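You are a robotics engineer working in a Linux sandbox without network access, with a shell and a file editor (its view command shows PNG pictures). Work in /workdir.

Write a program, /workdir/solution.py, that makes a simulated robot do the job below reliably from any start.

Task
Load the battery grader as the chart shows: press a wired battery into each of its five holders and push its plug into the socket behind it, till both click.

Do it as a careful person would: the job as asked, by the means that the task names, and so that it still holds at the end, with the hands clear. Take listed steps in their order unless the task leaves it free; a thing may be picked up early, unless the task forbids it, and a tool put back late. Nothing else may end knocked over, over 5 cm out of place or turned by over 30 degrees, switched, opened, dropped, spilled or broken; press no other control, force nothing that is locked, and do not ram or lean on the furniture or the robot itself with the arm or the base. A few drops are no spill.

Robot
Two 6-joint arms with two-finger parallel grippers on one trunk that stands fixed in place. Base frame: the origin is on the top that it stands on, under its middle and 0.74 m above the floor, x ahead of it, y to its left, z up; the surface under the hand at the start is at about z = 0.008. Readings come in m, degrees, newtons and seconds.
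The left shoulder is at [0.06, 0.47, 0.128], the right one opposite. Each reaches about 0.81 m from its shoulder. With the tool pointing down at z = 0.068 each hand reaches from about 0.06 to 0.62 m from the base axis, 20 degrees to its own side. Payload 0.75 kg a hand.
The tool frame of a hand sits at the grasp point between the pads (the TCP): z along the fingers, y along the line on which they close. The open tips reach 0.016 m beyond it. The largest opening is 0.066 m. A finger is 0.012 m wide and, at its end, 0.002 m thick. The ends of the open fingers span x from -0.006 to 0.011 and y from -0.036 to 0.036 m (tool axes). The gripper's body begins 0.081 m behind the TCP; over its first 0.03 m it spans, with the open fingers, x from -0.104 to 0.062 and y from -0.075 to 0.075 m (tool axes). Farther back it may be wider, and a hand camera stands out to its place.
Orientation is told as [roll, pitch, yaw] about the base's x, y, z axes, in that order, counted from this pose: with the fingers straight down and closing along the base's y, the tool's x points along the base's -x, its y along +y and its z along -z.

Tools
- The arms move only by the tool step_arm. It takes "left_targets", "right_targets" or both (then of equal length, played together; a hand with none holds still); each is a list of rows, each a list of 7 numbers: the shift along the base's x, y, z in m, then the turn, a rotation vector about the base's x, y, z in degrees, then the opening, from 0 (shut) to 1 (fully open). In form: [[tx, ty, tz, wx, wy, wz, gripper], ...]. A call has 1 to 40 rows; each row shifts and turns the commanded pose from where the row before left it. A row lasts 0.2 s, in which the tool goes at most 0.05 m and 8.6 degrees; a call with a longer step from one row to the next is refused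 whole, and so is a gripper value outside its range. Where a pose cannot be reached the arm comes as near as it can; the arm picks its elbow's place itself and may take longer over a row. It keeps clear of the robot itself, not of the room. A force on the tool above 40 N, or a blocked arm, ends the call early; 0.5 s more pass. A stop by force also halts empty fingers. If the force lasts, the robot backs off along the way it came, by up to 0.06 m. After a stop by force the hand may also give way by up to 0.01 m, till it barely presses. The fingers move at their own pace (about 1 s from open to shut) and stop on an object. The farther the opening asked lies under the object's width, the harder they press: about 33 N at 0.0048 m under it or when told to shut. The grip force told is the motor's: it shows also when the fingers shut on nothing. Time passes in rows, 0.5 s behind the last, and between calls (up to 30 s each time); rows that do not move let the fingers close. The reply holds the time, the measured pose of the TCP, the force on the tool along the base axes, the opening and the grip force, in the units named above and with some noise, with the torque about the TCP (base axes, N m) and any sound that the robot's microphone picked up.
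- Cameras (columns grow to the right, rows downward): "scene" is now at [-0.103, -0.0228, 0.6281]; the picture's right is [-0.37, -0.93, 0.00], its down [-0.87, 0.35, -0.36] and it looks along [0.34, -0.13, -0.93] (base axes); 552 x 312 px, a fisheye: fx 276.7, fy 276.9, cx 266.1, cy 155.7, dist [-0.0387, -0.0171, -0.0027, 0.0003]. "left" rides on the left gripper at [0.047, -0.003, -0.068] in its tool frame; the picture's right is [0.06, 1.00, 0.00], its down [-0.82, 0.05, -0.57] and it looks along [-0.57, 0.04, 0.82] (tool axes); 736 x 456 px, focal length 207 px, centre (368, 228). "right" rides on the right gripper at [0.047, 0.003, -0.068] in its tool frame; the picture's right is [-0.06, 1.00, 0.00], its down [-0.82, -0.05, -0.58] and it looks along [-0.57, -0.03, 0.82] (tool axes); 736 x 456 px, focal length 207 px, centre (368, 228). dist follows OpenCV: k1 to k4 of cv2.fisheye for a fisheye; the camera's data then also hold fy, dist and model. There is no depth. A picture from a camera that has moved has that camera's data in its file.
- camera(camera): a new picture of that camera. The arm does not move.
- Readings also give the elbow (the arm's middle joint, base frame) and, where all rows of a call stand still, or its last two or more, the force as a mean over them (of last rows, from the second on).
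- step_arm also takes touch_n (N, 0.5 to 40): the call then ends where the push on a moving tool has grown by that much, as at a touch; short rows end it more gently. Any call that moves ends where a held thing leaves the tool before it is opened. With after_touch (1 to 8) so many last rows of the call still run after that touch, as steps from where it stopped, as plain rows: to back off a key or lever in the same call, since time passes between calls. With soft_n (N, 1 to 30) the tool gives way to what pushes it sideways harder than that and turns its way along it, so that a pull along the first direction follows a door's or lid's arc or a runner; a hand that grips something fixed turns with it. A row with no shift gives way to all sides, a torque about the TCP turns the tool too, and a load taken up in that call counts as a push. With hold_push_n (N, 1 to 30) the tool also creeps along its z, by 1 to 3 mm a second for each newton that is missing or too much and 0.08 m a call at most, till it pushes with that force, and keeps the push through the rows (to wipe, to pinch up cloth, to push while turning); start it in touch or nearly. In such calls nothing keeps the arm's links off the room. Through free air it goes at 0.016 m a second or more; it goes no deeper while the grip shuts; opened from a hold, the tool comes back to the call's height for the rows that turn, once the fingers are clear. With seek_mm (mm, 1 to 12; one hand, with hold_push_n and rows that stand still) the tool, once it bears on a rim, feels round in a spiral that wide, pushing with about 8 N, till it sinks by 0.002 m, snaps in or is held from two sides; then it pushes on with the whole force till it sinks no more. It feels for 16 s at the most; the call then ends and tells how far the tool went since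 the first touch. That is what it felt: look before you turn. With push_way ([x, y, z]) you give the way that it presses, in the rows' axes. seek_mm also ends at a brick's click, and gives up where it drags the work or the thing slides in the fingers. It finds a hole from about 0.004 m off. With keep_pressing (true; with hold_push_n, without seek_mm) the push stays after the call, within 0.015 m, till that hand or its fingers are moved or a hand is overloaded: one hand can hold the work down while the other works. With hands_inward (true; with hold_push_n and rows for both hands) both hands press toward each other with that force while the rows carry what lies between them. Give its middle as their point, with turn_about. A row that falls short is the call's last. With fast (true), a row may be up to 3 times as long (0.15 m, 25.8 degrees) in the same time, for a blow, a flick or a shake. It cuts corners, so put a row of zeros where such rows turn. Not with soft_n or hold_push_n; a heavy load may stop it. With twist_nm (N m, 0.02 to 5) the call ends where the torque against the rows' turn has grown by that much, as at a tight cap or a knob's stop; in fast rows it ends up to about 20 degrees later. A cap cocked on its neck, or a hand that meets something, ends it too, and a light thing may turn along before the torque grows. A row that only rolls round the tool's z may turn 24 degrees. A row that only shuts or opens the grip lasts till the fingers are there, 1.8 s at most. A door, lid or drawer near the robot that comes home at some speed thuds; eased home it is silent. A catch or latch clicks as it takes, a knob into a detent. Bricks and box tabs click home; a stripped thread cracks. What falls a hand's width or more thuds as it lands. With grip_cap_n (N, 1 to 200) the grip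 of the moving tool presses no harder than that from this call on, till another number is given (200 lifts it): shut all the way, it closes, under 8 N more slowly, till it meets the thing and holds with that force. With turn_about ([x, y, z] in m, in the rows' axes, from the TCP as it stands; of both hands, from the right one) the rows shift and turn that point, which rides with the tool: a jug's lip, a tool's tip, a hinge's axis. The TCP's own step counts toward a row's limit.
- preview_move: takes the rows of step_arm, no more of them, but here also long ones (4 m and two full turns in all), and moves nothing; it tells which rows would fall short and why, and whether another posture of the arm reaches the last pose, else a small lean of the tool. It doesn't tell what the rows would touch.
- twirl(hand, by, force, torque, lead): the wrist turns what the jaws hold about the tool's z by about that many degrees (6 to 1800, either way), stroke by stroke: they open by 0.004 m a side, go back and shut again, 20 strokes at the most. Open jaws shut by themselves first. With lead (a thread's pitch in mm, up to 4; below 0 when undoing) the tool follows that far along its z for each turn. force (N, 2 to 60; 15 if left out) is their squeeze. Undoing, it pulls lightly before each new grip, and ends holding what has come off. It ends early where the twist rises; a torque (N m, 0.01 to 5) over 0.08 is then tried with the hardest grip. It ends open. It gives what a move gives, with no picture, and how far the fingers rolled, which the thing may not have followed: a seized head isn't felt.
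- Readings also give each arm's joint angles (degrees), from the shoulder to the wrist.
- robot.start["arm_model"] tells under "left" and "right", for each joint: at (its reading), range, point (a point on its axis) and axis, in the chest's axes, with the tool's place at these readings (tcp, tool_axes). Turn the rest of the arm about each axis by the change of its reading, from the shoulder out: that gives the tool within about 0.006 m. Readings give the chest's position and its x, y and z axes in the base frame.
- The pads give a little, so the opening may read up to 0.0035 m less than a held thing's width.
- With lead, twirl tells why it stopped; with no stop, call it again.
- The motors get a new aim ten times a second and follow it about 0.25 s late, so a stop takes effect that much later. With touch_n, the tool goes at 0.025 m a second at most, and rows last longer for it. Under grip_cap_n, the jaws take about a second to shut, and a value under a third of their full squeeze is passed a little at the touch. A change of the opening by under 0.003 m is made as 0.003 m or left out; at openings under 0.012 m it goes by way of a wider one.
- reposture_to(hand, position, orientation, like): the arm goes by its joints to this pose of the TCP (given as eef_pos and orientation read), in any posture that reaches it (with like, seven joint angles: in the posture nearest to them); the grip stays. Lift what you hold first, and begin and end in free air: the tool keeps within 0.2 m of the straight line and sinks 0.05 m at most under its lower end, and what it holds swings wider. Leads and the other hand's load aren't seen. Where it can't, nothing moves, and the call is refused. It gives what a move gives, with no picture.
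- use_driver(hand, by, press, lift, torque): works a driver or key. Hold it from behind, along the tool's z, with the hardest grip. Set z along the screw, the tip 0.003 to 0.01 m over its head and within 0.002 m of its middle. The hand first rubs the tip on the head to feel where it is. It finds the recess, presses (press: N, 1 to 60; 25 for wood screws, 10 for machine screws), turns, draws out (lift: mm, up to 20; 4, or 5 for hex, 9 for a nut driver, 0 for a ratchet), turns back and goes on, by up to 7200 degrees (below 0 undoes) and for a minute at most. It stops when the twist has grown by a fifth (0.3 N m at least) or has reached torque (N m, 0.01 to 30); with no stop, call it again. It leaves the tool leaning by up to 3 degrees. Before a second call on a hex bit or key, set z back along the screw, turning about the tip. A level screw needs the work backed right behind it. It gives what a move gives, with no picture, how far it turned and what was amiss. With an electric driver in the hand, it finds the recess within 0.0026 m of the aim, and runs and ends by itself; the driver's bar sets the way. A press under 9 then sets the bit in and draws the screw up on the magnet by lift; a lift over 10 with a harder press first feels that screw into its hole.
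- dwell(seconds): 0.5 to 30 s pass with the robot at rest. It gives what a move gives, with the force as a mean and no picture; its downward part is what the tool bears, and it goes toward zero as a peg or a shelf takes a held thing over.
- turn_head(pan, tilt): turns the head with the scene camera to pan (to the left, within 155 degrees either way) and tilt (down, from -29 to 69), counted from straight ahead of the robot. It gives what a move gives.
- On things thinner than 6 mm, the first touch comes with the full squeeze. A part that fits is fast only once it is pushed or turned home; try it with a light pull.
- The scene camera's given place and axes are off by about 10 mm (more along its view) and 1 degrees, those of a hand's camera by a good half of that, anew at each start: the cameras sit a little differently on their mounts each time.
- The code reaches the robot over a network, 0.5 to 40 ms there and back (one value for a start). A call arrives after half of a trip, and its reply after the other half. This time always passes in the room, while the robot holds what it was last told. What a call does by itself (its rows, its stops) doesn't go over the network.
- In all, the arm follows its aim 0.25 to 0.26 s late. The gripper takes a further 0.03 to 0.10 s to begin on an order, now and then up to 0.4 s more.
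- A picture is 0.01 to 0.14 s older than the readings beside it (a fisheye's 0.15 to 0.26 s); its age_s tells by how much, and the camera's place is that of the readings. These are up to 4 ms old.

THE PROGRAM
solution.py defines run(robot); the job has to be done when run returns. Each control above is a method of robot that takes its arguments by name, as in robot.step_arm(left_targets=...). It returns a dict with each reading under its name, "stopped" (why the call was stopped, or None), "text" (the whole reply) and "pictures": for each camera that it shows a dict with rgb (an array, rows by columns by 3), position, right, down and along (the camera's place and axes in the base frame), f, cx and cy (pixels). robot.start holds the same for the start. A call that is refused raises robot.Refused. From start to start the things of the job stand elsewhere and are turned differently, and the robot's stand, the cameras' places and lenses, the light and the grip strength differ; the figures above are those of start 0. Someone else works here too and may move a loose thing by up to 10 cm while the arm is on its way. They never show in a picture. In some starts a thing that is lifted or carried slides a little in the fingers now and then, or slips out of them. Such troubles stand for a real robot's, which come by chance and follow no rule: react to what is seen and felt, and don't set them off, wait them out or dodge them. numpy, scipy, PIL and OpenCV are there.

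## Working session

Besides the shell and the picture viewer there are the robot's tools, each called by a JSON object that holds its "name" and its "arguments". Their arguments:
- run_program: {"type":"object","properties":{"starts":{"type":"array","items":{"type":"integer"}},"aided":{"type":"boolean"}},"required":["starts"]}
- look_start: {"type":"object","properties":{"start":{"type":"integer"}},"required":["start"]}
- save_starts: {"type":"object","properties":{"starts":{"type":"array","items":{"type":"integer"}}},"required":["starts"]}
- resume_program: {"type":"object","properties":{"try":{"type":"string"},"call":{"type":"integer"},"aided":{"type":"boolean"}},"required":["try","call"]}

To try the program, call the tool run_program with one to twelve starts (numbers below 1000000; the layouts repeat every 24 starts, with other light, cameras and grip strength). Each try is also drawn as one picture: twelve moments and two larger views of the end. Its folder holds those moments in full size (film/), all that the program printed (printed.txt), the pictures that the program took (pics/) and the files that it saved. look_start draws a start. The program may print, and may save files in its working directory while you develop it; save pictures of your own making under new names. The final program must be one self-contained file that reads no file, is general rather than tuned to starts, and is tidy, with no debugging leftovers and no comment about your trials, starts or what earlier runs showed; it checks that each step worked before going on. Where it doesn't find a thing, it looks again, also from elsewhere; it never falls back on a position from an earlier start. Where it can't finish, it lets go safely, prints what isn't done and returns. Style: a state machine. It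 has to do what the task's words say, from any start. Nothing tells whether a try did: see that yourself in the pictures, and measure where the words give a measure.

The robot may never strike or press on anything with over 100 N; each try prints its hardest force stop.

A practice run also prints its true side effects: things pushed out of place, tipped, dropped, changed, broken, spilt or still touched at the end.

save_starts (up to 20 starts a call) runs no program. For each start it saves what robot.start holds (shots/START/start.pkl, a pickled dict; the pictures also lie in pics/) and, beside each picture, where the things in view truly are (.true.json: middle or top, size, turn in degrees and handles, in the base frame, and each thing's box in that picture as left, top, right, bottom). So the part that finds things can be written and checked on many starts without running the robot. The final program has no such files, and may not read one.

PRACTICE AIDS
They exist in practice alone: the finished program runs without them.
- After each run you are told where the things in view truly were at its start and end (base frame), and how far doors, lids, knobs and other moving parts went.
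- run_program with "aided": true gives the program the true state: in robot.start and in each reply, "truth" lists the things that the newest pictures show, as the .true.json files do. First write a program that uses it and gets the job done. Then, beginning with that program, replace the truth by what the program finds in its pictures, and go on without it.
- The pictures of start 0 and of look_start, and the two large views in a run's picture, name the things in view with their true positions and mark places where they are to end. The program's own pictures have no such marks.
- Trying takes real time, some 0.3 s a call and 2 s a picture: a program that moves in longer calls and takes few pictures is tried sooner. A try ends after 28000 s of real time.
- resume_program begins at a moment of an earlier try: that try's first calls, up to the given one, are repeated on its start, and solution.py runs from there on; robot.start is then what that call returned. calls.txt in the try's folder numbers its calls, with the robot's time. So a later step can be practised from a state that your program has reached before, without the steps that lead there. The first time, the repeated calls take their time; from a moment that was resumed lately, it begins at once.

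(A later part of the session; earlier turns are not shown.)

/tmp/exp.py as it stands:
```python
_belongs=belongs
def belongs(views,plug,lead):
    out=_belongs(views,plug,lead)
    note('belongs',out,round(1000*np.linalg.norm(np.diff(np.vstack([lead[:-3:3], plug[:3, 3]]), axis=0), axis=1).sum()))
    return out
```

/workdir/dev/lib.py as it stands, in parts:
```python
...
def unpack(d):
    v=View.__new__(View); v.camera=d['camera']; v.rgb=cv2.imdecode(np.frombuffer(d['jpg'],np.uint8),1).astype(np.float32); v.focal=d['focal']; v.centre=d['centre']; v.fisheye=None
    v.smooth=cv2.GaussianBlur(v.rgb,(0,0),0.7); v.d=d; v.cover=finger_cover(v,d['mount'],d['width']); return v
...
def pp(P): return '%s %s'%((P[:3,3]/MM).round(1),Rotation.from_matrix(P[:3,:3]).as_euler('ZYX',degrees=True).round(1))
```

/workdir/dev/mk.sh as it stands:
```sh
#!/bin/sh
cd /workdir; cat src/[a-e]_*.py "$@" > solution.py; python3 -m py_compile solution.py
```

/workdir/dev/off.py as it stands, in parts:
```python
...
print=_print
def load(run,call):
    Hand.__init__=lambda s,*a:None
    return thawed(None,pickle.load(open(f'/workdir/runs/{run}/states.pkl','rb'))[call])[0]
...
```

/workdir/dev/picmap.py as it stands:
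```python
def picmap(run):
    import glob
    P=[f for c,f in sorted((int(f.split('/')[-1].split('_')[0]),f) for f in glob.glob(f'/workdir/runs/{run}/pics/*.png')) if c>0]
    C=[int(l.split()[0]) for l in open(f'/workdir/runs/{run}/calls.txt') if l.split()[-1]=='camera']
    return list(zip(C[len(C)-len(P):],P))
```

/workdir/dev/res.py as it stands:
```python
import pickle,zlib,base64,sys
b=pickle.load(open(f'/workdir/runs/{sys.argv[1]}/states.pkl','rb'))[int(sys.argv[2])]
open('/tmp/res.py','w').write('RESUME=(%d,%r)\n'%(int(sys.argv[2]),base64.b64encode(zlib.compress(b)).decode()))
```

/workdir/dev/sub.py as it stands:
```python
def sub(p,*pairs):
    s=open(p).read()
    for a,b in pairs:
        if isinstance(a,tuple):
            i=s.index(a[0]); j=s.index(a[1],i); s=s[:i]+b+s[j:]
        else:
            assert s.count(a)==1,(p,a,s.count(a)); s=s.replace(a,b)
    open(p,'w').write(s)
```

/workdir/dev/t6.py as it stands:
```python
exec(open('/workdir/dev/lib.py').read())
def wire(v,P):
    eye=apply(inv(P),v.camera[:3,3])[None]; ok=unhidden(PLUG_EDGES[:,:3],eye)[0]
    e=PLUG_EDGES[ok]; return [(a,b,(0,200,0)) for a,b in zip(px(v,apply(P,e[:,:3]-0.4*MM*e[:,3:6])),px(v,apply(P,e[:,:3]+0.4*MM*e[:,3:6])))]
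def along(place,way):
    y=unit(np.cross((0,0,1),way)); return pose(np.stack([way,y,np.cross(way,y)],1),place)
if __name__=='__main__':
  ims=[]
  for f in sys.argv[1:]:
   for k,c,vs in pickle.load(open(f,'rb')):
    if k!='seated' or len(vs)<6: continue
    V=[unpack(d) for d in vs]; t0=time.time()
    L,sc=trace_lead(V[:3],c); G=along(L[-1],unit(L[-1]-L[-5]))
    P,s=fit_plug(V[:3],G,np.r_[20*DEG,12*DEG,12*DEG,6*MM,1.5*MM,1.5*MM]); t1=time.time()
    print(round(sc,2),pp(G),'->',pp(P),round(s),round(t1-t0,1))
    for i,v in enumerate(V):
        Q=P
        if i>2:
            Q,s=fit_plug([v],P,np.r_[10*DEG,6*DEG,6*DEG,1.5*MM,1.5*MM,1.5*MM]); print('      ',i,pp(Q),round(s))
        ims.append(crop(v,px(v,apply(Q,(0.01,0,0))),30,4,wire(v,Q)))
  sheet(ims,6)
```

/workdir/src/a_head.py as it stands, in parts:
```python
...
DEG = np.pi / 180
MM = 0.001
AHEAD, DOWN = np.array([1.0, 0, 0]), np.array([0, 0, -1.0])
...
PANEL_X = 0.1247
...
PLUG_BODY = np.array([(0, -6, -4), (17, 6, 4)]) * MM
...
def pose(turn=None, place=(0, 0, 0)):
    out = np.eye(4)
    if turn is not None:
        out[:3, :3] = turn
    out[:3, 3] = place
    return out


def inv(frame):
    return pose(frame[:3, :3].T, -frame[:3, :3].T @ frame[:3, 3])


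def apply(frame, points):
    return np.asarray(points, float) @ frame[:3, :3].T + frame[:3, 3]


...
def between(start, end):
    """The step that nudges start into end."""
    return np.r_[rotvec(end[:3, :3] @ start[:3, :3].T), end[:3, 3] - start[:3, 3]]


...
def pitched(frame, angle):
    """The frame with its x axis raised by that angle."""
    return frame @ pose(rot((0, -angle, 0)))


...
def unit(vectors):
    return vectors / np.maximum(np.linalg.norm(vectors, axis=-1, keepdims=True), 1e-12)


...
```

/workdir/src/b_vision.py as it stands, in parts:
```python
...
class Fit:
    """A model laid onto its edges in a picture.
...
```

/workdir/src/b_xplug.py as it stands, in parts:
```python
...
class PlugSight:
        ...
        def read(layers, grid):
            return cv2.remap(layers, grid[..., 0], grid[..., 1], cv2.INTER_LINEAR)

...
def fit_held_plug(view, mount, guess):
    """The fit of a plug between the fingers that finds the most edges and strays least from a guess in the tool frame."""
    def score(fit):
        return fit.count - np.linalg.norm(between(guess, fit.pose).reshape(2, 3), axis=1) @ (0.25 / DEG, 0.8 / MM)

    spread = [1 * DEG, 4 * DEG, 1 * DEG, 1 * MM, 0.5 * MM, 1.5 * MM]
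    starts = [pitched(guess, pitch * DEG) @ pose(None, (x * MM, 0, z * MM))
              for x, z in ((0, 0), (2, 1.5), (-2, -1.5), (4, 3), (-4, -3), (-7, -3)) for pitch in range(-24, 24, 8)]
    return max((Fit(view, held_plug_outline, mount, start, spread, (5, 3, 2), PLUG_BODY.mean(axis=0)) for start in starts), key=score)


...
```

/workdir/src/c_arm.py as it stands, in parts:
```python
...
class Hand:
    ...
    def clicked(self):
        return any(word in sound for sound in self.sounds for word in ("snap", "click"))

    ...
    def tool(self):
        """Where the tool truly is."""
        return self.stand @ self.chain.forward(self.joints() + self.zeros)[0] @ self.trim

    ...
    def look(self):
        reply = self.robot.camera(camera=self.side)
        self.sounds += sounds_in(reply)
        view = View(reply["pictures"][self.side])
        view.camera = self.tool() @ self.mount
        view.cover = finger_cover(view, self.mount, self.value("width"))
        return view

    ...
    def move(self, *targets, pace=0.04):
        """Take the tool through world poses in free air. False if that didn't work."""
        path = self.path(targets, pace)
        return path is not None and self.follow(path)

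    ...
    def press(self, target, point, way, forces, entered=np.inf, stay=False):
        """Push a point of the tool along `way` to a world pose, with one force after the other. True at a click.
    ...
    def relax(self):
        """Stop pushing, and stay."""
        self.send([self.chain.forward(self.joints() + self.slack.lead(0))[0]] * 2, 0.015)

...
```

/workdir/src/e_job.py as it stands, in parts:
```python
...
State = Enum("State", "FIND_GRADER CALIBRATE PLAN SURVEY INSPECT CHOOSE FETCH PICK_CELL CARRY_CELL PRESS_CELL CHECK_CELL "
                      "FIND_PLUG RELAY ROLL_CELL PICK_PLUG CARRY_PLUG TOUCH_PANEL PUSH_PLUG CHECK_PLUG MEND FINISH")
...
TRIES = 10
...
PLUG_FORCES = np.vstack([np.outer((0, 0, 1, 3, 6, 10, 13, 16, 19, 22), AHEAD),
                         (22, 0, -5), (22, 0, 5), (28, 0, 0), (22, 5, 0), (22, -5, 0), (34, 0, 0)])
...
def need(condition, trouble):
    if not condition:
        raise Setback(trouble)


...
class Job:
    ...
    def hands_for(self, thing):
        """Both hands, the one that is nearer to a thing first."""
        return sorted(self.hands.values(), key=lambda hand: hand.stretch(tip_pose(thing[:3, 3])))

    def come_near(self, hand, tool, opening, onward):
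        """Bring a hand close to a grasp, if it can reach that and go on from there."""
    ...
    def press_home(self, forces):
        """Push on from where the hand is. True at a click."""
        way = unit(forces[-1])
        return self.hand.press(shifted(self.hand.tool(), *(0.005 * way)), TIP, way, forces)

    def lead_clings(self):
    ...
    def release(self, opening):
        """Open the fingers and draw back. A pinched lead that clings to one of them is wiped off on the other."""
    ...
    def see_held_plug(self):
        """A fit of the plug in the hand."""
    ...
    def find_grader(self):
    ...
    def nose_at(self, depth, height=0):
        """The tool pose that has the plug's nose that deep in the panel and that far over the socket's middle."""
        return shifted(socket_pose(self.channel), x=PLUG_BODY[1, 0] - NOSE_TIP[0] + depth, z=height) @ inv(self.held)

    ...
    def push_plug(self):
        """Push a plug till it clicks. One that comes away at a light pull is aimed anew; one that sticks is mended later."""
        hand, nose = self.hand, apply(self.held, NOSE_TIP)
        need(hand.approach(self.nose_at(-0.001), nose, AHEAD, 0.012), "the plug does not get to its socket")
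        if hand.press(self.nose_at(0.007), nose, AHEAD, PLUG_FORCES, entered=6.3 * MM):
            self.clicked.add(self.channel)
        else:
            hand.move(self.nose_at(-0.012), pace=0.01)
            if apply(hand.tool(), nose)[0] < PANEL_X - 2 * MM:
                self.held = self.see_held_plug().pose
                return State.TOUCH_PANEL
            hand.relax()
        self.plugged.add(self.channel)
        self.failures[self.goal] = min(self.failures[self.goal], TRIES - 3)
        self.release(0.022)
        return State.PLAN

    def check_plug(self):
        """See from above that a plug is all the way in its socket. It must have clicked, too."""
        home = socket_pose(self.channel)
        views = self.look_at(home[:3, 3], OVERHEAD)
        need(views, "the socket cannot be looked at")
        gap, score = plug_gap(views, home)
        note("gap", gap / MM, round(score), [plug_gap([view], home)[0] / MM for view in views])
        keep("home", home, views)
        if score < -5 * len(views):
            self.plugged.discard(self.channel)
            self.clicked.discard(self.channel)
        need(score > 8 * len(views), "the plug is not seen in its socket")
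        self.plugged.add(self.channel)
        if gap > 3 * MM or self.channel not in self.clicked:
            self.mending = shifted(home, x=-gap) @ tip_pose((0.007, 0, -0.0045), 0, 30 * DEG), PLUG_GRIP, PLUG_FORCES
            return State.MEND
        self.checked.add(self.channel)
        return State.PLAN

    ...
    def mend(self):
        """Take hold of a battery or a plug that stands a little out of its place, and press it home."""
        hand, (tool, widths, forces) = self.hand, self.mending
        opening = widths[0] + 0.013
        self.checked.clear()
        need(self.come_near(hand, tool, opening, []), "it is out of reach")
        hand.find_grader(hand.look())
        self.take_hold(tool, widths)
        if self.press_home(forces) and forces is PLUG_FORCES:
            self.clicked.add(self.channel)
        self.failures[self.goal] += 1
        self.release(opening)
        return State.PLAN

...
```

```bash
cd /workdir; cat > /tmp/ed.py <<'E'
exec(open('/workdir/dev/sub.py').read())
sub('/workdir/src/e_job.py',
(('''        if hand.press(self.nose_at(0.007)''','''    def check_plug'''),'''        if hand.press(self.nose_at(0.007), nose, AHEAD, PLUG_FORCES, entered=6.3 * MM):
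            self.plugged.add(self.channel)
            self.clicked.add(self.channel)
            self.failures[self.goal] = min(self.failures[self.goal], TRIES - 3)
            self.release(0.022)
            return State.PLAN
        hand.move(self.nose_at(-0.012), pace=0.01)
        if apply(hand.tool(), nose)[0] < PANEL_X - 2 * MM:
            self.held = self.see_held_plug().pose
            return State.TOUCH_PANEL
        hand.relax()
        self.release(0.022)
        return State.CHECK_PLUG

'''),
('one that sticks is mended later.','one that sticks is left in.'))
E
python3 /tmp/ed.py
cat > /tmp/h1.py <<'E'
exec(open('/workdir/dev/off.py').read())
def fit2(view, mount, guess):
    def score(fit):
        return fit.count - np.linalg.norm(between(guess, fit.pose).reshape(2, 3), axis=1) @ (0.25 / DEG, 0.8 / MM)
    spread = [1 * DEG, 4 * DEG, 1 * DEG, 1 * MM, 0.5 * MM, 1.5 * MM]
    def best(xz): 
        f=max((Fit(view, held_plug_outline, mount, pitched(guess, pitch * DEG) @ pose(None, (x * MM, 0, z * MM)), spread, (5, 3, 2), PLUG_BODY.mean(axis=0)) for x,z in xz for pitch in range(-24,24,8)), key=score); return f,score(f)
    return best(((0, 0), (2, 1.5), (-2, -1.5), (4, 3), (-4, -3), (-7, -3))),best(((0,-3),(-2,-5),(-5,-6)))
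n=0
for f in sorted(glob.glob('/workdir/runs/066*/log.txt')+glob.glob('/workdir/runs/059*/log.txt')):
    run=f.split('/')[-2]
    try: D=[d for d in pickle.load(open(f[:-7]+'data.pkl','rb')) if d[0]=='held']
    except Exception: continue
    L=re.findall(r'held plug \[(.*?)\] \[(.*?)\]',open(f).read())
    for (tag,P,(d,)),(p,a) in zip(D,L):
        delta=pose(Rotation.from_euler('ZYX',np.float64(a.split()),degrees=True).as_matrix(),np.float64(p.split())*MM)
        guess=inv(d['tool'])@P@inv(delta); v=unpack(d); n+=1
        (f1,s1),(f2,s2)=fit2(v,d['mount'],guess)
        if s2>s1-3 and np.linalg.norm(between(f1.pose,f2.pose)[3:])>2.5*MM: print(run,d['n'],f1.count,round(s1),pp(inv(guess)@f1.pose),'|',f2.count,round(s2),pp(inv(guess)@f2.pose))
print(n)
E
time python3 /tmp/h1.py
```

```text
066_start61 421 23 18 [ 0.2 -0.5  0.2] [ 0.4 16.7 -0.1] | 25 15 [-4.3  0.  -7.9] [ 0.1 -9.6 -0.2]
066_start61 490 31 30 [0. 0. 0.] [-0.1  3.6  0.4] | 38 29 [-2.5  0.7 -6.1] [ -0.3 -15.5  -0. ]
167
real	0m39.168s
user	0m39.034s
sys	0m0.240s
```

```bash
cd /workdir; cat > /tmp/h1.py <<'E'
exec(open('/workdir/dev/off.py').read())
def fit2(view, mount, guess):
    def score(fit,w=(0.25,0.8)):
        return fit.count - np.linalg.norm(between(guess, fit.pose).reshape(2, 3), axis=1) @ (w[0] / DEG, w[1] / MM)
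    spread = [1 * DEG, 4 * DEG, 1 * DEG, 1 * MM, 0.5 * MM, 1.5 * MM]
    def fits(xz): return [Fit(view, held_plug_outline, mount, pitched(guess, pitch * DEG) @ pose(None, (x * MM, 0, z * MM)), spread, (5, 3, 2), PLUG_BODY.mean(axis=0)) for x,z in xz for pitch in range(-24,24,8)]
    A=fits(((0, 0), (2, 1.5), (-2, -1.5), (4, 3), (-4, -3), (-7, -3))); B=fits(((0,-3),(-1,-6),(-4,-6),(-1,-9)))
    return max(A,key=score),max(A+B,key=lambda f:score(f,(0.15,0.5))),max(A+B,key=lambda f:f.count)
n=0
for f in sorted(glob.glob('/workdir/runs/066*/log.txt')+glob.glob('/workdir/runs/059*/log.txt')):
    run=f.split('/')[-2]
    try: D=[d for d in pickle.load(open(f[:-7]+'data.pkl','rb')) if d[0]=='held']
    except Exception: continue
    L=re.findall(r'held plug \[(.*?)\] \[(.*?)\]',open(f).read())
    for (tag,P,(d,)),(p,a) in zip(D,L):
        delta=pose(Rotation.from_euler('ZYX',np.float64(a.split()),degrees=True).as_matrix(),np.float64(p.split())*MM)
        guess=inv(d['tool'])@P@inv(delta); v=unpack(d); n+=1
        f1,f2,f3=fit2(v,d['mount'],guess); b=between(f1.pose,f2.pose)
        if np.linalg.norm(b[3:])>1.2*MM or np.linalg.norm(b[:3])>4*DEG or (run=='066_start61' and d['n']<520): print(run,d['n'],*[(f.count,((inv(guess)@f.pose)[[0,2],3]/MM).round(1).tolist(),round(np.arcsin((inv(guess)@f.pose)[2,0])/DEG)) for f in (f1,f2,f3)])
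print(n)
E
time python3 /tmp/h1.py
```

```text
059_start38 660 (40, [0.8, -0.4], 0) (41, [1.8, -1.0], 1) (41, [1.8, -1.0], 1)
066_start48 570 (49, [-0.0, -0.1], 0) (50, [1.1, -0.7], 1) (50, [1.1, -0.7], 1)
066_start61 421 (23, [0.2, 0.2], -17) (26, [-6.4, -6.3], 8) (27, [5.0, 1.3], -28)
066_start61 437 (31, [-0.0, -0.1], -2) (39, [-1.8, -9.0], 24) (39, [-1.8, -9.0], 24)
066_start61 475 (20, [-0.1, -1.0], -2) (24, [2.6, 2.0], -13) (26, [1.9, -8.6], 19)
066_start61 490 (31, [0.0, 0.0], -4) (39, [0.8, -7.1], 17) (39, [0.8, -7.1], 17)
066_start61 514 (39, [-2.2, -5.6], 14) (40, [-0.6, -5.9], 15) (40, [-0.6, -5.9], 15)
167
real	0m41.884s
user	0m41.841s
sys	0m0.196s
```

```bash
cd /workdir; cat > /tmp/ed.py <<'E'
exec(open('/workdir/dev/sub.py').read())
sub('/workdir/src/b_xplug.py',
('(0.25 / DEG, 0.8 / MM)','(0.15 / DEG, 0.5 / MM)'),
(('''    starts = [pitched(guess''','''    return max((Fit'''),'''    shifts = (0, 0), (2, 1.5), (-2, -1.5), (4, 3), (-4, -3), (-7, -3), (0, -3), (-1, -6), (-4, -6), (-1, -9)
    starts = [pitched(guess, pitch * DEG) @ pose(None, (x * MM, 0, z * MM)) for x, z in shifts for pitch in range(-24, 24, 8)]
'''))
E
python3 /tmp/ed.py; python3 dev/res.py 066_start61 416;  cat > /tmp/e1.py <<'E'
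def STOP(job,state): return 0 in job.clicked
E
dev/mk.sh dev/x_dev.py dev/drv.py /tmp/res.py /tmp/e1.py
```

```text
(no output)
```

{"name": "resume_program", "arguments": {"try": "066_start61", "call": 416}}

```text
start 61: the program ran to its end; ended at 1302 s after 735 calls; force stops 0; side effects: none; picture: runs/073_start61/film.png
truly, at the start (base frame, m): red battery lead middle [0.325, 0.328, 0.003]; wired battery middle [0.227, 0.312, 0.009], turned -85.0 degrees; white lead plug middle [0.405, 0.328, 0.004], turned -85.0 degrees; red battery lead middle [0.262, 0.194, 0.004]; wired battery middle [0.258, 0.171, 0.009], turned 101.0 degrees; white lead plug middle [0.3, 0.233, 0.005], turned -83.0 degrees; red battery lead middle [0.246, 0.161, 0.021]; wired battery middle [0.185, 0.209, 0.009], turned -148.0 degrees; white lead plug middle [0.308, 0.154, 0.005], turned -113.0 degrees; red battery lead middle [0.251, -0.311, 0.003]; wired battery middle [0.153, -0.287, 0.009], turned -99.0 degrees; white lead plug middle [0.331, -0.314, 0.004], turned -99.0 degrees; red battery lead middle [0.302, -0.426, 0.003]; wired battery middle [0.213, -0.472, 0.009], turned -67.0 degrees; white lead plug middle [0.379, -0.403, 0.004], turned -67.0 degrees; loading chart middle [0.604, -0.106, 0.133], turned -90.0 degrees
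truly, at the end (base frame, m): red battery lead middle [0.348, -0.065, 0.03]; wired battery middle [0.28, -0.08, 0.021], turned -90.0 degrees; white lead plug middle [0.4, -0.08, 0.034], turned -90.0 degrees; red battery lead middle [0.346, 0.031, 0.028]; wired battery middle [0.281, 0.052, 0.021], turned -90.0 degrees; white lead plug middle [0.4, 0.052, 0.035], turned -90.0 degrees; red battery lead middle [0.351, -0.026, 0.021]; wired battery middle [0.279, -0.014, 0.022], turned 90.0 degrees; white lead plug middle [0.4, -0.014, 0.034], turned 90.0 degrees; red battery lead middle [0.352, -0.164, 0.022]; wired battery middle [0.28, -0.146, 0.021], turned -90.0 degrees; white lead plug middle [0.4, -0.146, 0.034], turned -90.0 degrees; red battery lead middle [0.355, -0.197, 0.021]; wired battery middle [0.28, -0.212, 0.021], turned -90.0 degrees; white lead plug middle [0.4, -0.212, 0.034], turned -90.0 degrees; loading chart middle [0.604, -0.106, 0.133], turned -90.0 degrees
SETBACK 493 0 MEND: it is out of reach
SETBACK 528 1 ROLL_CELL: the fingers do not get around it
seated [0, 1, 2, 3, 4] plugged {0, 1, 2, 3, 4}
```

```bash
cd /workdir; awk '/^[A-Z_]+ [0-9]+ /{p=($2<=545 || $2>=1100)} p' runs/073_start61/log.txt | cut -c1-420
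```

```text
CARRY_PLUG 416 right 0
    held plug [-5.1  0.1 -6.9] [ 0.2 -4.  -0.3] [17  0  0  7 15] at [-32.4   3.8  13.2] [ 0.1 -4.6  1.5]
TOUCH_PANEL 421 right 0
    held plug [ 0. -0. -0.] [ 0.1 -0.7 -0.1] [20  0  0 10 14] at [-8.2  0.9  2.8] [ 0.8 -1.1  0.7]
    touch [ 1.2 -0.  -0.7] 4.9
    0:(-7.8 0.8 -0.3|3) 0:(-7.4 1.0 -0.2|3) 0:(-7.4 1.0 -0.2|1) 0:(-6.8 1.5 0.2|-0) 1:(-6.2 1.0 -0.0|3) 2:(-6.0 1.1 -1.2|1) 3:(-6.0 1.2 -1.7|4)
PUSH_PLUG 455 right 0
   [475] ['stopped in row 2 (right hand): the arm was blocked (hand on something outside); the commanded pose is now the measured one']
   [476] ['stopped in row 4 (right hand): the arm was blocked (hand on something outside); the commanded pose is now the measured one']
   [477] ['stopped in row 4 (right hand): the arm was blocked (hand on something outside); the commanded pose is now the measured one']
   [478] ['stopped in row 4 (right hand): the arm was blocked (hand on something outside); the commanded pose is now the measured one']
   [480] ['stopped in row 2 (right hand): the arm was blocked (hand on something outside); the commanded pose is now the measured one']
   [481] ['stopped in row 5 (right hand): the arm was blocked (hand on something outside); the commanded pose is now the measured one']
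    0:(-7.3 1.5 -0.9|4) 0:(-6.5 1.3 -0.4|3) 1:(-6.3 1.2 -0.4|6) 3:(-6.2 1.4 -0.3|7) 6:(-6.3 1.4 -0.3|11) 10:(-6.5 1.2 -0.4|13) 13:(-6.4 1.3 -0.4|17) 16:(-6.4 1.2 -0.4|20) 19:(-3.5 0.5 -0.1|20) 22:(-3.1 0.4 0.3|-0) 22:(-3.2 0.1 -0.0|-1) 22:(-3.1 0.2 0.1|-0) 28:(-3.1 0.2 0.1|-0) 22:(-3.5 0.5 -0.3|26) 22:(-3.1 0.4 0.1|-0) 34:(-3.1 0.2 0.1|-1)
CHECK_PLUG 486 right 0
    gap 1.0 42 [np.float64(3.5), np.float64(1.0)]
MEND 492 right 0
MEND: it is out of reach
    right tip [125.3 113.5 129.6] rot [22.2 -8.8  1.4] F [ 0.4 -0.3 -1.6] w 0.0659 g 0.0 n 493
PLAN 496 right 0
CHECK_CELL 496 right 0
    seat [-0.6  0.1  1.1] [0.  2.1 0. ] [51, 52] 2.2
FIND_PLUG 502 right 1
    lead 3 0.6 0 [0.143 0.078 0.036]
    plug 3 [133.7 140.9  64.7] [ 37.3 -14.  -87.9] 54
    lead 6 0.64 0 [0.133 0.075 0.043]
    plug 6 [133.5 140.6  64.6] [ 38.9 -16.   89.3] 128
PICK_PLUG 521 right 1
ROLL_CELL 521 right 1
ROLL_CELL: the fingers do not get around it
    right tip [-3.2 64.1 18.9] rot [ 20.3 -21.5  -3.8] F [ -8.  -12.3   7.9] w 0.0265 g 2.6 n 528
PLAN 532 right 1
CHECK_CELL 532 right 1
    seat [-0.4  0.1  0.9] [0.  2.8 0. ] [52, 51] 2.5
FIND_PLUG 538 right 1
    lead 3 0.6 0 [0.141 0.078 0.036]
    plug 3 [135.5 141.6  64.1] [ 41.7 -23.7  88.8] 55
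    lead 6 0.65 0 [0.133 0.074 0.045]
    plug 6 [132.9 140.5  65.2] [ 38.4 -15.7 -89. ] 131
PLAN 1115 left 0
CHECK_CELL 1115 left 0
    seat [ 1.5 -0.1 -0.2] [-0.   2.1 -0. ] [51, 50] 1.0
CHECK_PLUG 1122 left 0
    gap 2.5 78 [np.float64(4.0), np.float64(2.5)]
MEND 1129 left 0
   [1147] ['heard: snap']
    0:(-5.0 0.0 -0.0|4) 0:(-5.0 0.0 -0.0|4) 1:(-5.0 0.1 -0.0|4) 3:(-4.9 0.2 -0.0|6) 6:(-5.0 0.1 -0.0|10) 10:(-5.0 0.1 -0.0|15) 13:(-5.0 0.1 -0.0|18) 16:(-3.8 0.1 0.1|17) 19:(-3.6 0.1 0.1|22) 22:(-3.5 0.2 0.1|23) 22:(-1.9 0.0 -0.2|21) 22:(-1.9 0.1 -0.1|26)
PLAN 1151 left 0
```

```bash
cd /workdir; cat > /tmp/ed.py <<'E'
exec(open('/workdir/dev/sub.py').read())
sub('/workdir/src/e_job.py',
('        hand, (tool, widths, forces) = self.hand, self.mending\n','        tool, widths, forces = self.mending\n'),
('''        need(self.come_near(hand, tool, opening, []), "it is out of reach")
        hand.find_grader(hand.look())
''','''        need(any(self.come_near(hand, tool, opening, []) for hand in self.hands_for(tool)), "it is out of reach")
        self.hand.find_grader(self.hand.look())
'''))
E
python3 /tmp/ed.py; python3 dev/res.py 073_start61 492;  dev/mk.sh dev/x_dev.py dev/drv.py /tmp/res.py /tmp/e1.py; sed -n '490,494p' runs/073_start61/calls.txt
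```

```text
490 584.7 s preview_move
491 585.6 s step_arm
492 585.6 s camera
493 586.9 s step_arm
494 587.8 s step_arm
```

{"name": "resume_program", "arguments": {"try": "073_start61", "call": 492}}

```text
start 61: the program ran to its end; ended at 1341 s after 581 calls; force stops 2, the hardest at 42 N; side effects: none; picture: runs/074_start61/film.png
truly, at the start (base frame, m): red battery lead middle [0.325, 0.328, 0.003]; wired battery middle [0.227, 0.312, 0.009], turned -85.0 degrees; white lead plug middle [0.405, 0.328, 0.004], turned -85.0 degrees; red battery lead middle [0.262, 0.194, 0.004]; wired battery middle [0.258, 0.171, 0.009], turned 101.0 degrees; white lead plug middle [0.3, 0.233, 0.005], turned -83.0 degrees; red battery lead middle [0.246, 0.161, 0.021]; wired battery middle [0.185, 0.209, 0.009], turned -148.0 degrees; white lead plug middle [0.308, 0.154, 0.005], turned -113.0 degrees; red battery lead middle [0.251, -0.311, 0.003]; wired battery middle [0.153, -0.287, 0.009], turned -99.0 degrees; white lead plug middle [0.331, -0.314, 0.004], turned -99.0 degrees; red battery lead middle [0.302, -0.426, 0.003]; wired battery middle [0.213, -0.472, 0.009], turned -67.0 degrees; white lead plug middle [0.379, -0.403, 0.004], turned -67.0 degrees; loading chart middle [0.604, -0.106, 0.133], turned -90.0 degrees
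truly, at the end (base frame, m): red battery lead middle [0.348, -0.065, 0.032]; wired battery middle [0.28, -0.08, 0.021], turned -90.0 degrees; white lead plug middle [0.4, -0.08, 0.034], turned -90.0 degrees; red battery lead middle [0.346, 0.031, 0.029]; wired battery middle [0.281, 0.052, 0.021], turned -90.0 degrees; white lead plug middle [0.4, 0.052, 0.035], turned -90.0 degrees; red battery lead middle [0.35, -0.012, 0.029]; wired battery middle [0.282, -0.014, 0.021], turned 90.0 degrees; white lead plug middle [0.4, -0.014, 0.034], turned -90.0 degrees; red battery lead middle [0.351, -0.164, 0.023]; wired battery middle [0.28, -0.146, 0.021], turned -90.0 degrees; white lead plug middle [0.4, -0.146, 0.034], turned -90.0 degrees; red battery lead middle [0.355, -0.197, 0.021]; wired battery middle [0.28, -0.212, 0.021], turned -90.0 degrees; white lead plug middle [0.4, -0.212, 0.034], turned -90.0 degrees; loading chart middle [0.604, -0.106, 0.133], turned -90.0 degrees
seated [0, 1, 2, 3, 4] plugged {0, 1, 2, 3, 4}
```

```bash
cd /workdir; awk '/^[A-Z_]+ [0-9]+ /{p=($1=="MEND")} p' runs/074_start61/log.txt | cut -c1-460 | sed 's/; the commanded pose.*//' ; grep -B3 "force on the tool" runs/074_start61/log.txt | cut -c1-150;  tail -3 runs/074_start61/log.txt | cut -c1-200
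```

```text
MEND 492 right 0
   [514] ['stopped in row 2 (left hand): the arm was blocked
   [515] ['stopped in row 3 (left hand): the arm was blocked
   [517] ['stopped in row 2 (left hand): the arm was blocked
    0:(-4.9 0.0 0.1|3) 0:(-4.9 0.1 0.1|3) 1:(-5.0 0.1 0.1|5) 3:(-5.0 0.1 0.1|6) 6:(-5.0 0.1 0.1|12) 10:(-5.0 0.2 0.1|14) 13:(-4.9 0.1 0.1|18) 16:(-4.9 -0.0 0.2|21) 19:(-4.8 0.0 0.2|25) 22:(-4.7 -0.0 0.2|27) 22:(-4.3 -0.1 -0.0|24) 22:(-4.3 -0.1 0.1|29) 28:(-4.3 -0.2 -0.0|-2) 22:(-4.3 -0.2 -0.1|-2) 22:(-4.1 -0.2 -0.1|31) 34:(-3.8 -0.3 -0.2|-2)
MEND 1047 left 0
   [1069] ['heard: snap']
    0:(-5.0 0.0 0.0|1) 0:(-5.0 0.0 0.0|0) 1:(-5.0 0.0 0.0|1) 3:(-4.9 -0.1 -0.0|4) 6:(-4.9 -0.1 0.1|9) 10:(-4.9 -0.1 0.1|11) 13:(-4.8 -0.1 0.1|14) 16:(-4.8 -0.1 0.1|18) 19:(-4.7 -0.3 0.1|18) 22:(-4.6 -0.3 0.1|20) 22:(-2.5 -0.0 0.0|18) 22:(-1.4 0.1 0.1|20) 22:(-1.4 0.1 0.1|24)
    plug 3 [134.6 143.1  64.1] [ 42.8 -24.  -92.3] 55
PICK_PLUG 538 right 1
ROLL_CELL 538 right 1
   [558] ['stopped in row 2 (right hand): the force on the tool passed its limit at 40 N (the readings are from after the stop); the commanded pose is
--
    plug 6 [131.  145.9  64.5] [ 41.2 -27.6  80.7] 129
PICK_PLUG 586 right 1
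ROLL_CELL 586 right 1
   [607] ['stopped in row 2 (right hand): the force on the tool passed its limit at 42 N (the readings are from after the stop); the commanded pose is
   [1069] ['heard: snap']
    0:(-5.0 0.0 0.0|1) 0:(-5.0 0.0 0.0|0) 1:(-5.0 0.0 0.0|1) 3:(-4.9 -0.1 -0.0|4) 6:(-4.9 -0.1 0.1|9) 10:(-4.9 -0.1 0.1|11) 13:(-4.8 -0.1 0.1|14) 16:(-4.8 -0.1 0.1|18) 19:(-4.7 -0.3 0.1|18) 22:(-4.6 -
PLAN 1073 left 0
```

```bash
cd /workdir; awk '/^[A-Z_]+ [0-9]+ /{p=($1=="ROLL_CELL")} p' runs/074_start61/log.txt | cut -c1-260 | sed 's/; the commanded pose.*//'; cat > /tmp/ed.py <<'E'
exec(open('/workdir/dev/sub.py').read())
sub('/workdir/src/e_job.py',
('''        way = unit(forces[-1])
''','''        way = unit(forces[-1])
        self.hand.relax()
'''))
E
python3 /tmp/ed.py; python3 dev/res.py 074_start61 538; cat > /tmp/e1.py <<'E'
def STOP(job,state): return job.robot.n>660
E
dev/mk.sh dev/x_dev.py dev/drv.py /tmp/res.py /tmp/e1.py
```

```text
ROLL_CELL 538 right 1
   [558] ['stopped in row 2 (right hand): the force on the tool passed its limit at 40 N (the readings are from after the stop)
    0:(0.0 -0.1 5.0|7) 3:(-0.1 -0.1 5.0|10) 7:(-0.0 -0.2 5.0|16) 11:(-0.1 -0.2 5.1|20) 15:(-0.2 -0.2 5.1|26) 19:(-0.1 -0.2 5.1|28) 23:(-0.2 -0.3 5.0|31) 27:(0.2 -0.4 4.4|5)
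ROLL_CELL 586 right 1
   [607] ['stopped in row 2 (right hand): the force on the tool passed its limit at 42 N (the readings are from after the stop)
    0:(-0.0 -0.0 5.0|9) 3:(-0.1 -0.1 5.0|11) 7:(-0.1 -0.2 4.9|16) 11:(-0.1 -0.3 5.0|20) 15:(-0.1 -0.3 5.0|24) 19:(-0.2 -0.3 5.0|28) 23:(-0.2 -0.5 4.5|32) 27:(0.1 -0.6 4.4|5)
ROLL_CELL 635 right 1
    0:(0.0 -0.1 5.0|8) 3:(-0.1 -0.1 5.0|11) 7:(-0.0 -0.1 5.0|17) 11:(-0.1 -0.2 5.0|20) 15:(-0.1 -0.2 5.1|23) 19:(-0.2 -0.3 5.0|30) 23:(-0.2 -0.3 5.0|30) 27:(-0.0 -0.5 4.1|34)
```

{"name": "resume_program", "arguments": {"try": "074_start61", "call": 538}}

```text
start 61: the program ran to its end; ended at 810 s after 126 calls; force stops 0; side effects: none; picture: runs/075_start61/film.png
truly, at the start (base frame, m): red battery lead middle [0.325, 0.328, 0.003]; wired battery middle [0.227, 0.312, 0.009], turned -85.0 degrees; white lead plug middle [0.405, 0.328, 0.004], turned -85.0 degrees; red battery lead middle [0.262, 0.194, 0.004]; wired battery middle [0.258, 0.171, 0.009], turned 101.0 degrees; white lead plug middle [0.3, 0.233, 0.005], turned -83.0 degrees; red battery lead middle [0.246, 0.161, 0.021]; wired battery middle [0.185, 0.209, 0.009], turned -148.0 degrees; white lead plug middle [0.308, 0.154, 0.005], turned -113.0 degrees; red battery lead middle [0.251, -0.311, 0.003]; wired battery middle [0.153, -0.287, 0.009], turned -99.0 degrees; white lead plug middle [0.331, -0.314, 0.004], turned -99.0 degrees; red battery lead middle [0.302, -0.426, 0.003]; wired battery middle [0.213, -0.472, 0.009], turned -67.0 degrees; white lead plug middle [0.379, -0.403, 0.004], turned -67.0 degrees; loading chart middle [0.604, -0.106, 0.133], turned -90.0 degrees
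truly, at the end (base frame, m): red battery lead middle [0.371, -0.07, 0.025]; wired battery middle [0.28, -0.08, 0.021], turned -90.0 degrees; white lead plug middle [0.41, -0.081, 0.076], turned -124.0 degrees; red battery lead middle [0.345, 0.031, 0.029]; wired battery middle [0.281, 0.052, 0.021], turned -90.0 degrees; white lead plug middle [0.396, 0.052, 0.035], turned -89.0 degrees; red battery lead middle [0.37, 0.02, 0.039]; wired battery middle [0.281, -0.014, 0.021], turned -90.0 degrees; white lead plug middle [0.419, 0.074, 0.071], turned 35.0 degrees; red battery lead middle [0.373, -0.159, 0.041]; wired battery middle [0.28, -0.146, 0.021], turned -90.0 degrees; white lead plug middle [0.441, -0.157, 0.083], turned -97.0 degrees; red battery lead middle [0.373, -0.201, 0.041]; wired battery middle [0.28, -0.212, 0.021], turned -90.0 degrees; loading chart middle [0.604, -0.106, 0.133], turned -90.0 degrees
seated [0, 1, 2, 3, 4] plugged {0}
```

```bash
cd /workdir; awk '/^[A-Z_]+ [0-9]+ /{p=($1=="ROLL_CELL")} p' runs/075_start61/log.txt | cut -c1-260; dev/mk.sh dev/x_dev.py dev/drv.py /tmp/exp.py; df -h /workdir | tail -1
```

```text
ROLL_CELL 538 right 1
    0:(-0.1 0.0 5.0|4) 3:(-0.1 0.0 5.0|7) 7:(-0.2 0.0 5.0|15) 11:(-0.2 0.0 5.1|18) 15:(-0.3 -0.1 5.1|24) 19:(-0.3 -0.1 5.1|27) 23:(-0.4 -0.2 4.8|33) 27:(-0.4 -0.4 4.6|36)
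ROLL_CELL 586 right 1
    0:(-0.0 0.1 5.0|5) 3:(-0.1 -0.0 4.9|5) 7:(-0.1 0.0 4.6|9) 11:(-0.6 0.1 3.6|7) 15:(-0.5 0.1 3.6|12) 19:(-0.7 -0.0 3.6|20) 23:(-0.8 -0.0 3.5|24) 27:(-0.7 0.1 3.6|29)
ROLL_CELL 637 right 1
    0:(0.0 -0.0 5.1|5) 3:(-0.0 -0.1 5.1|8) 7:(-0.0 -0.1 5.0|16) 11:(-0.1 -0.2 5.1|19) 15:(-0.1 -0.2 5.1|21) 19:(-0.2 -0.2 5.1|25) 23:(-0.2 -0.2 5.0|31) 27:(-0.2 -0.5 4.4|34)
/dev/vda        252G  3.1G   79G   4% /
```

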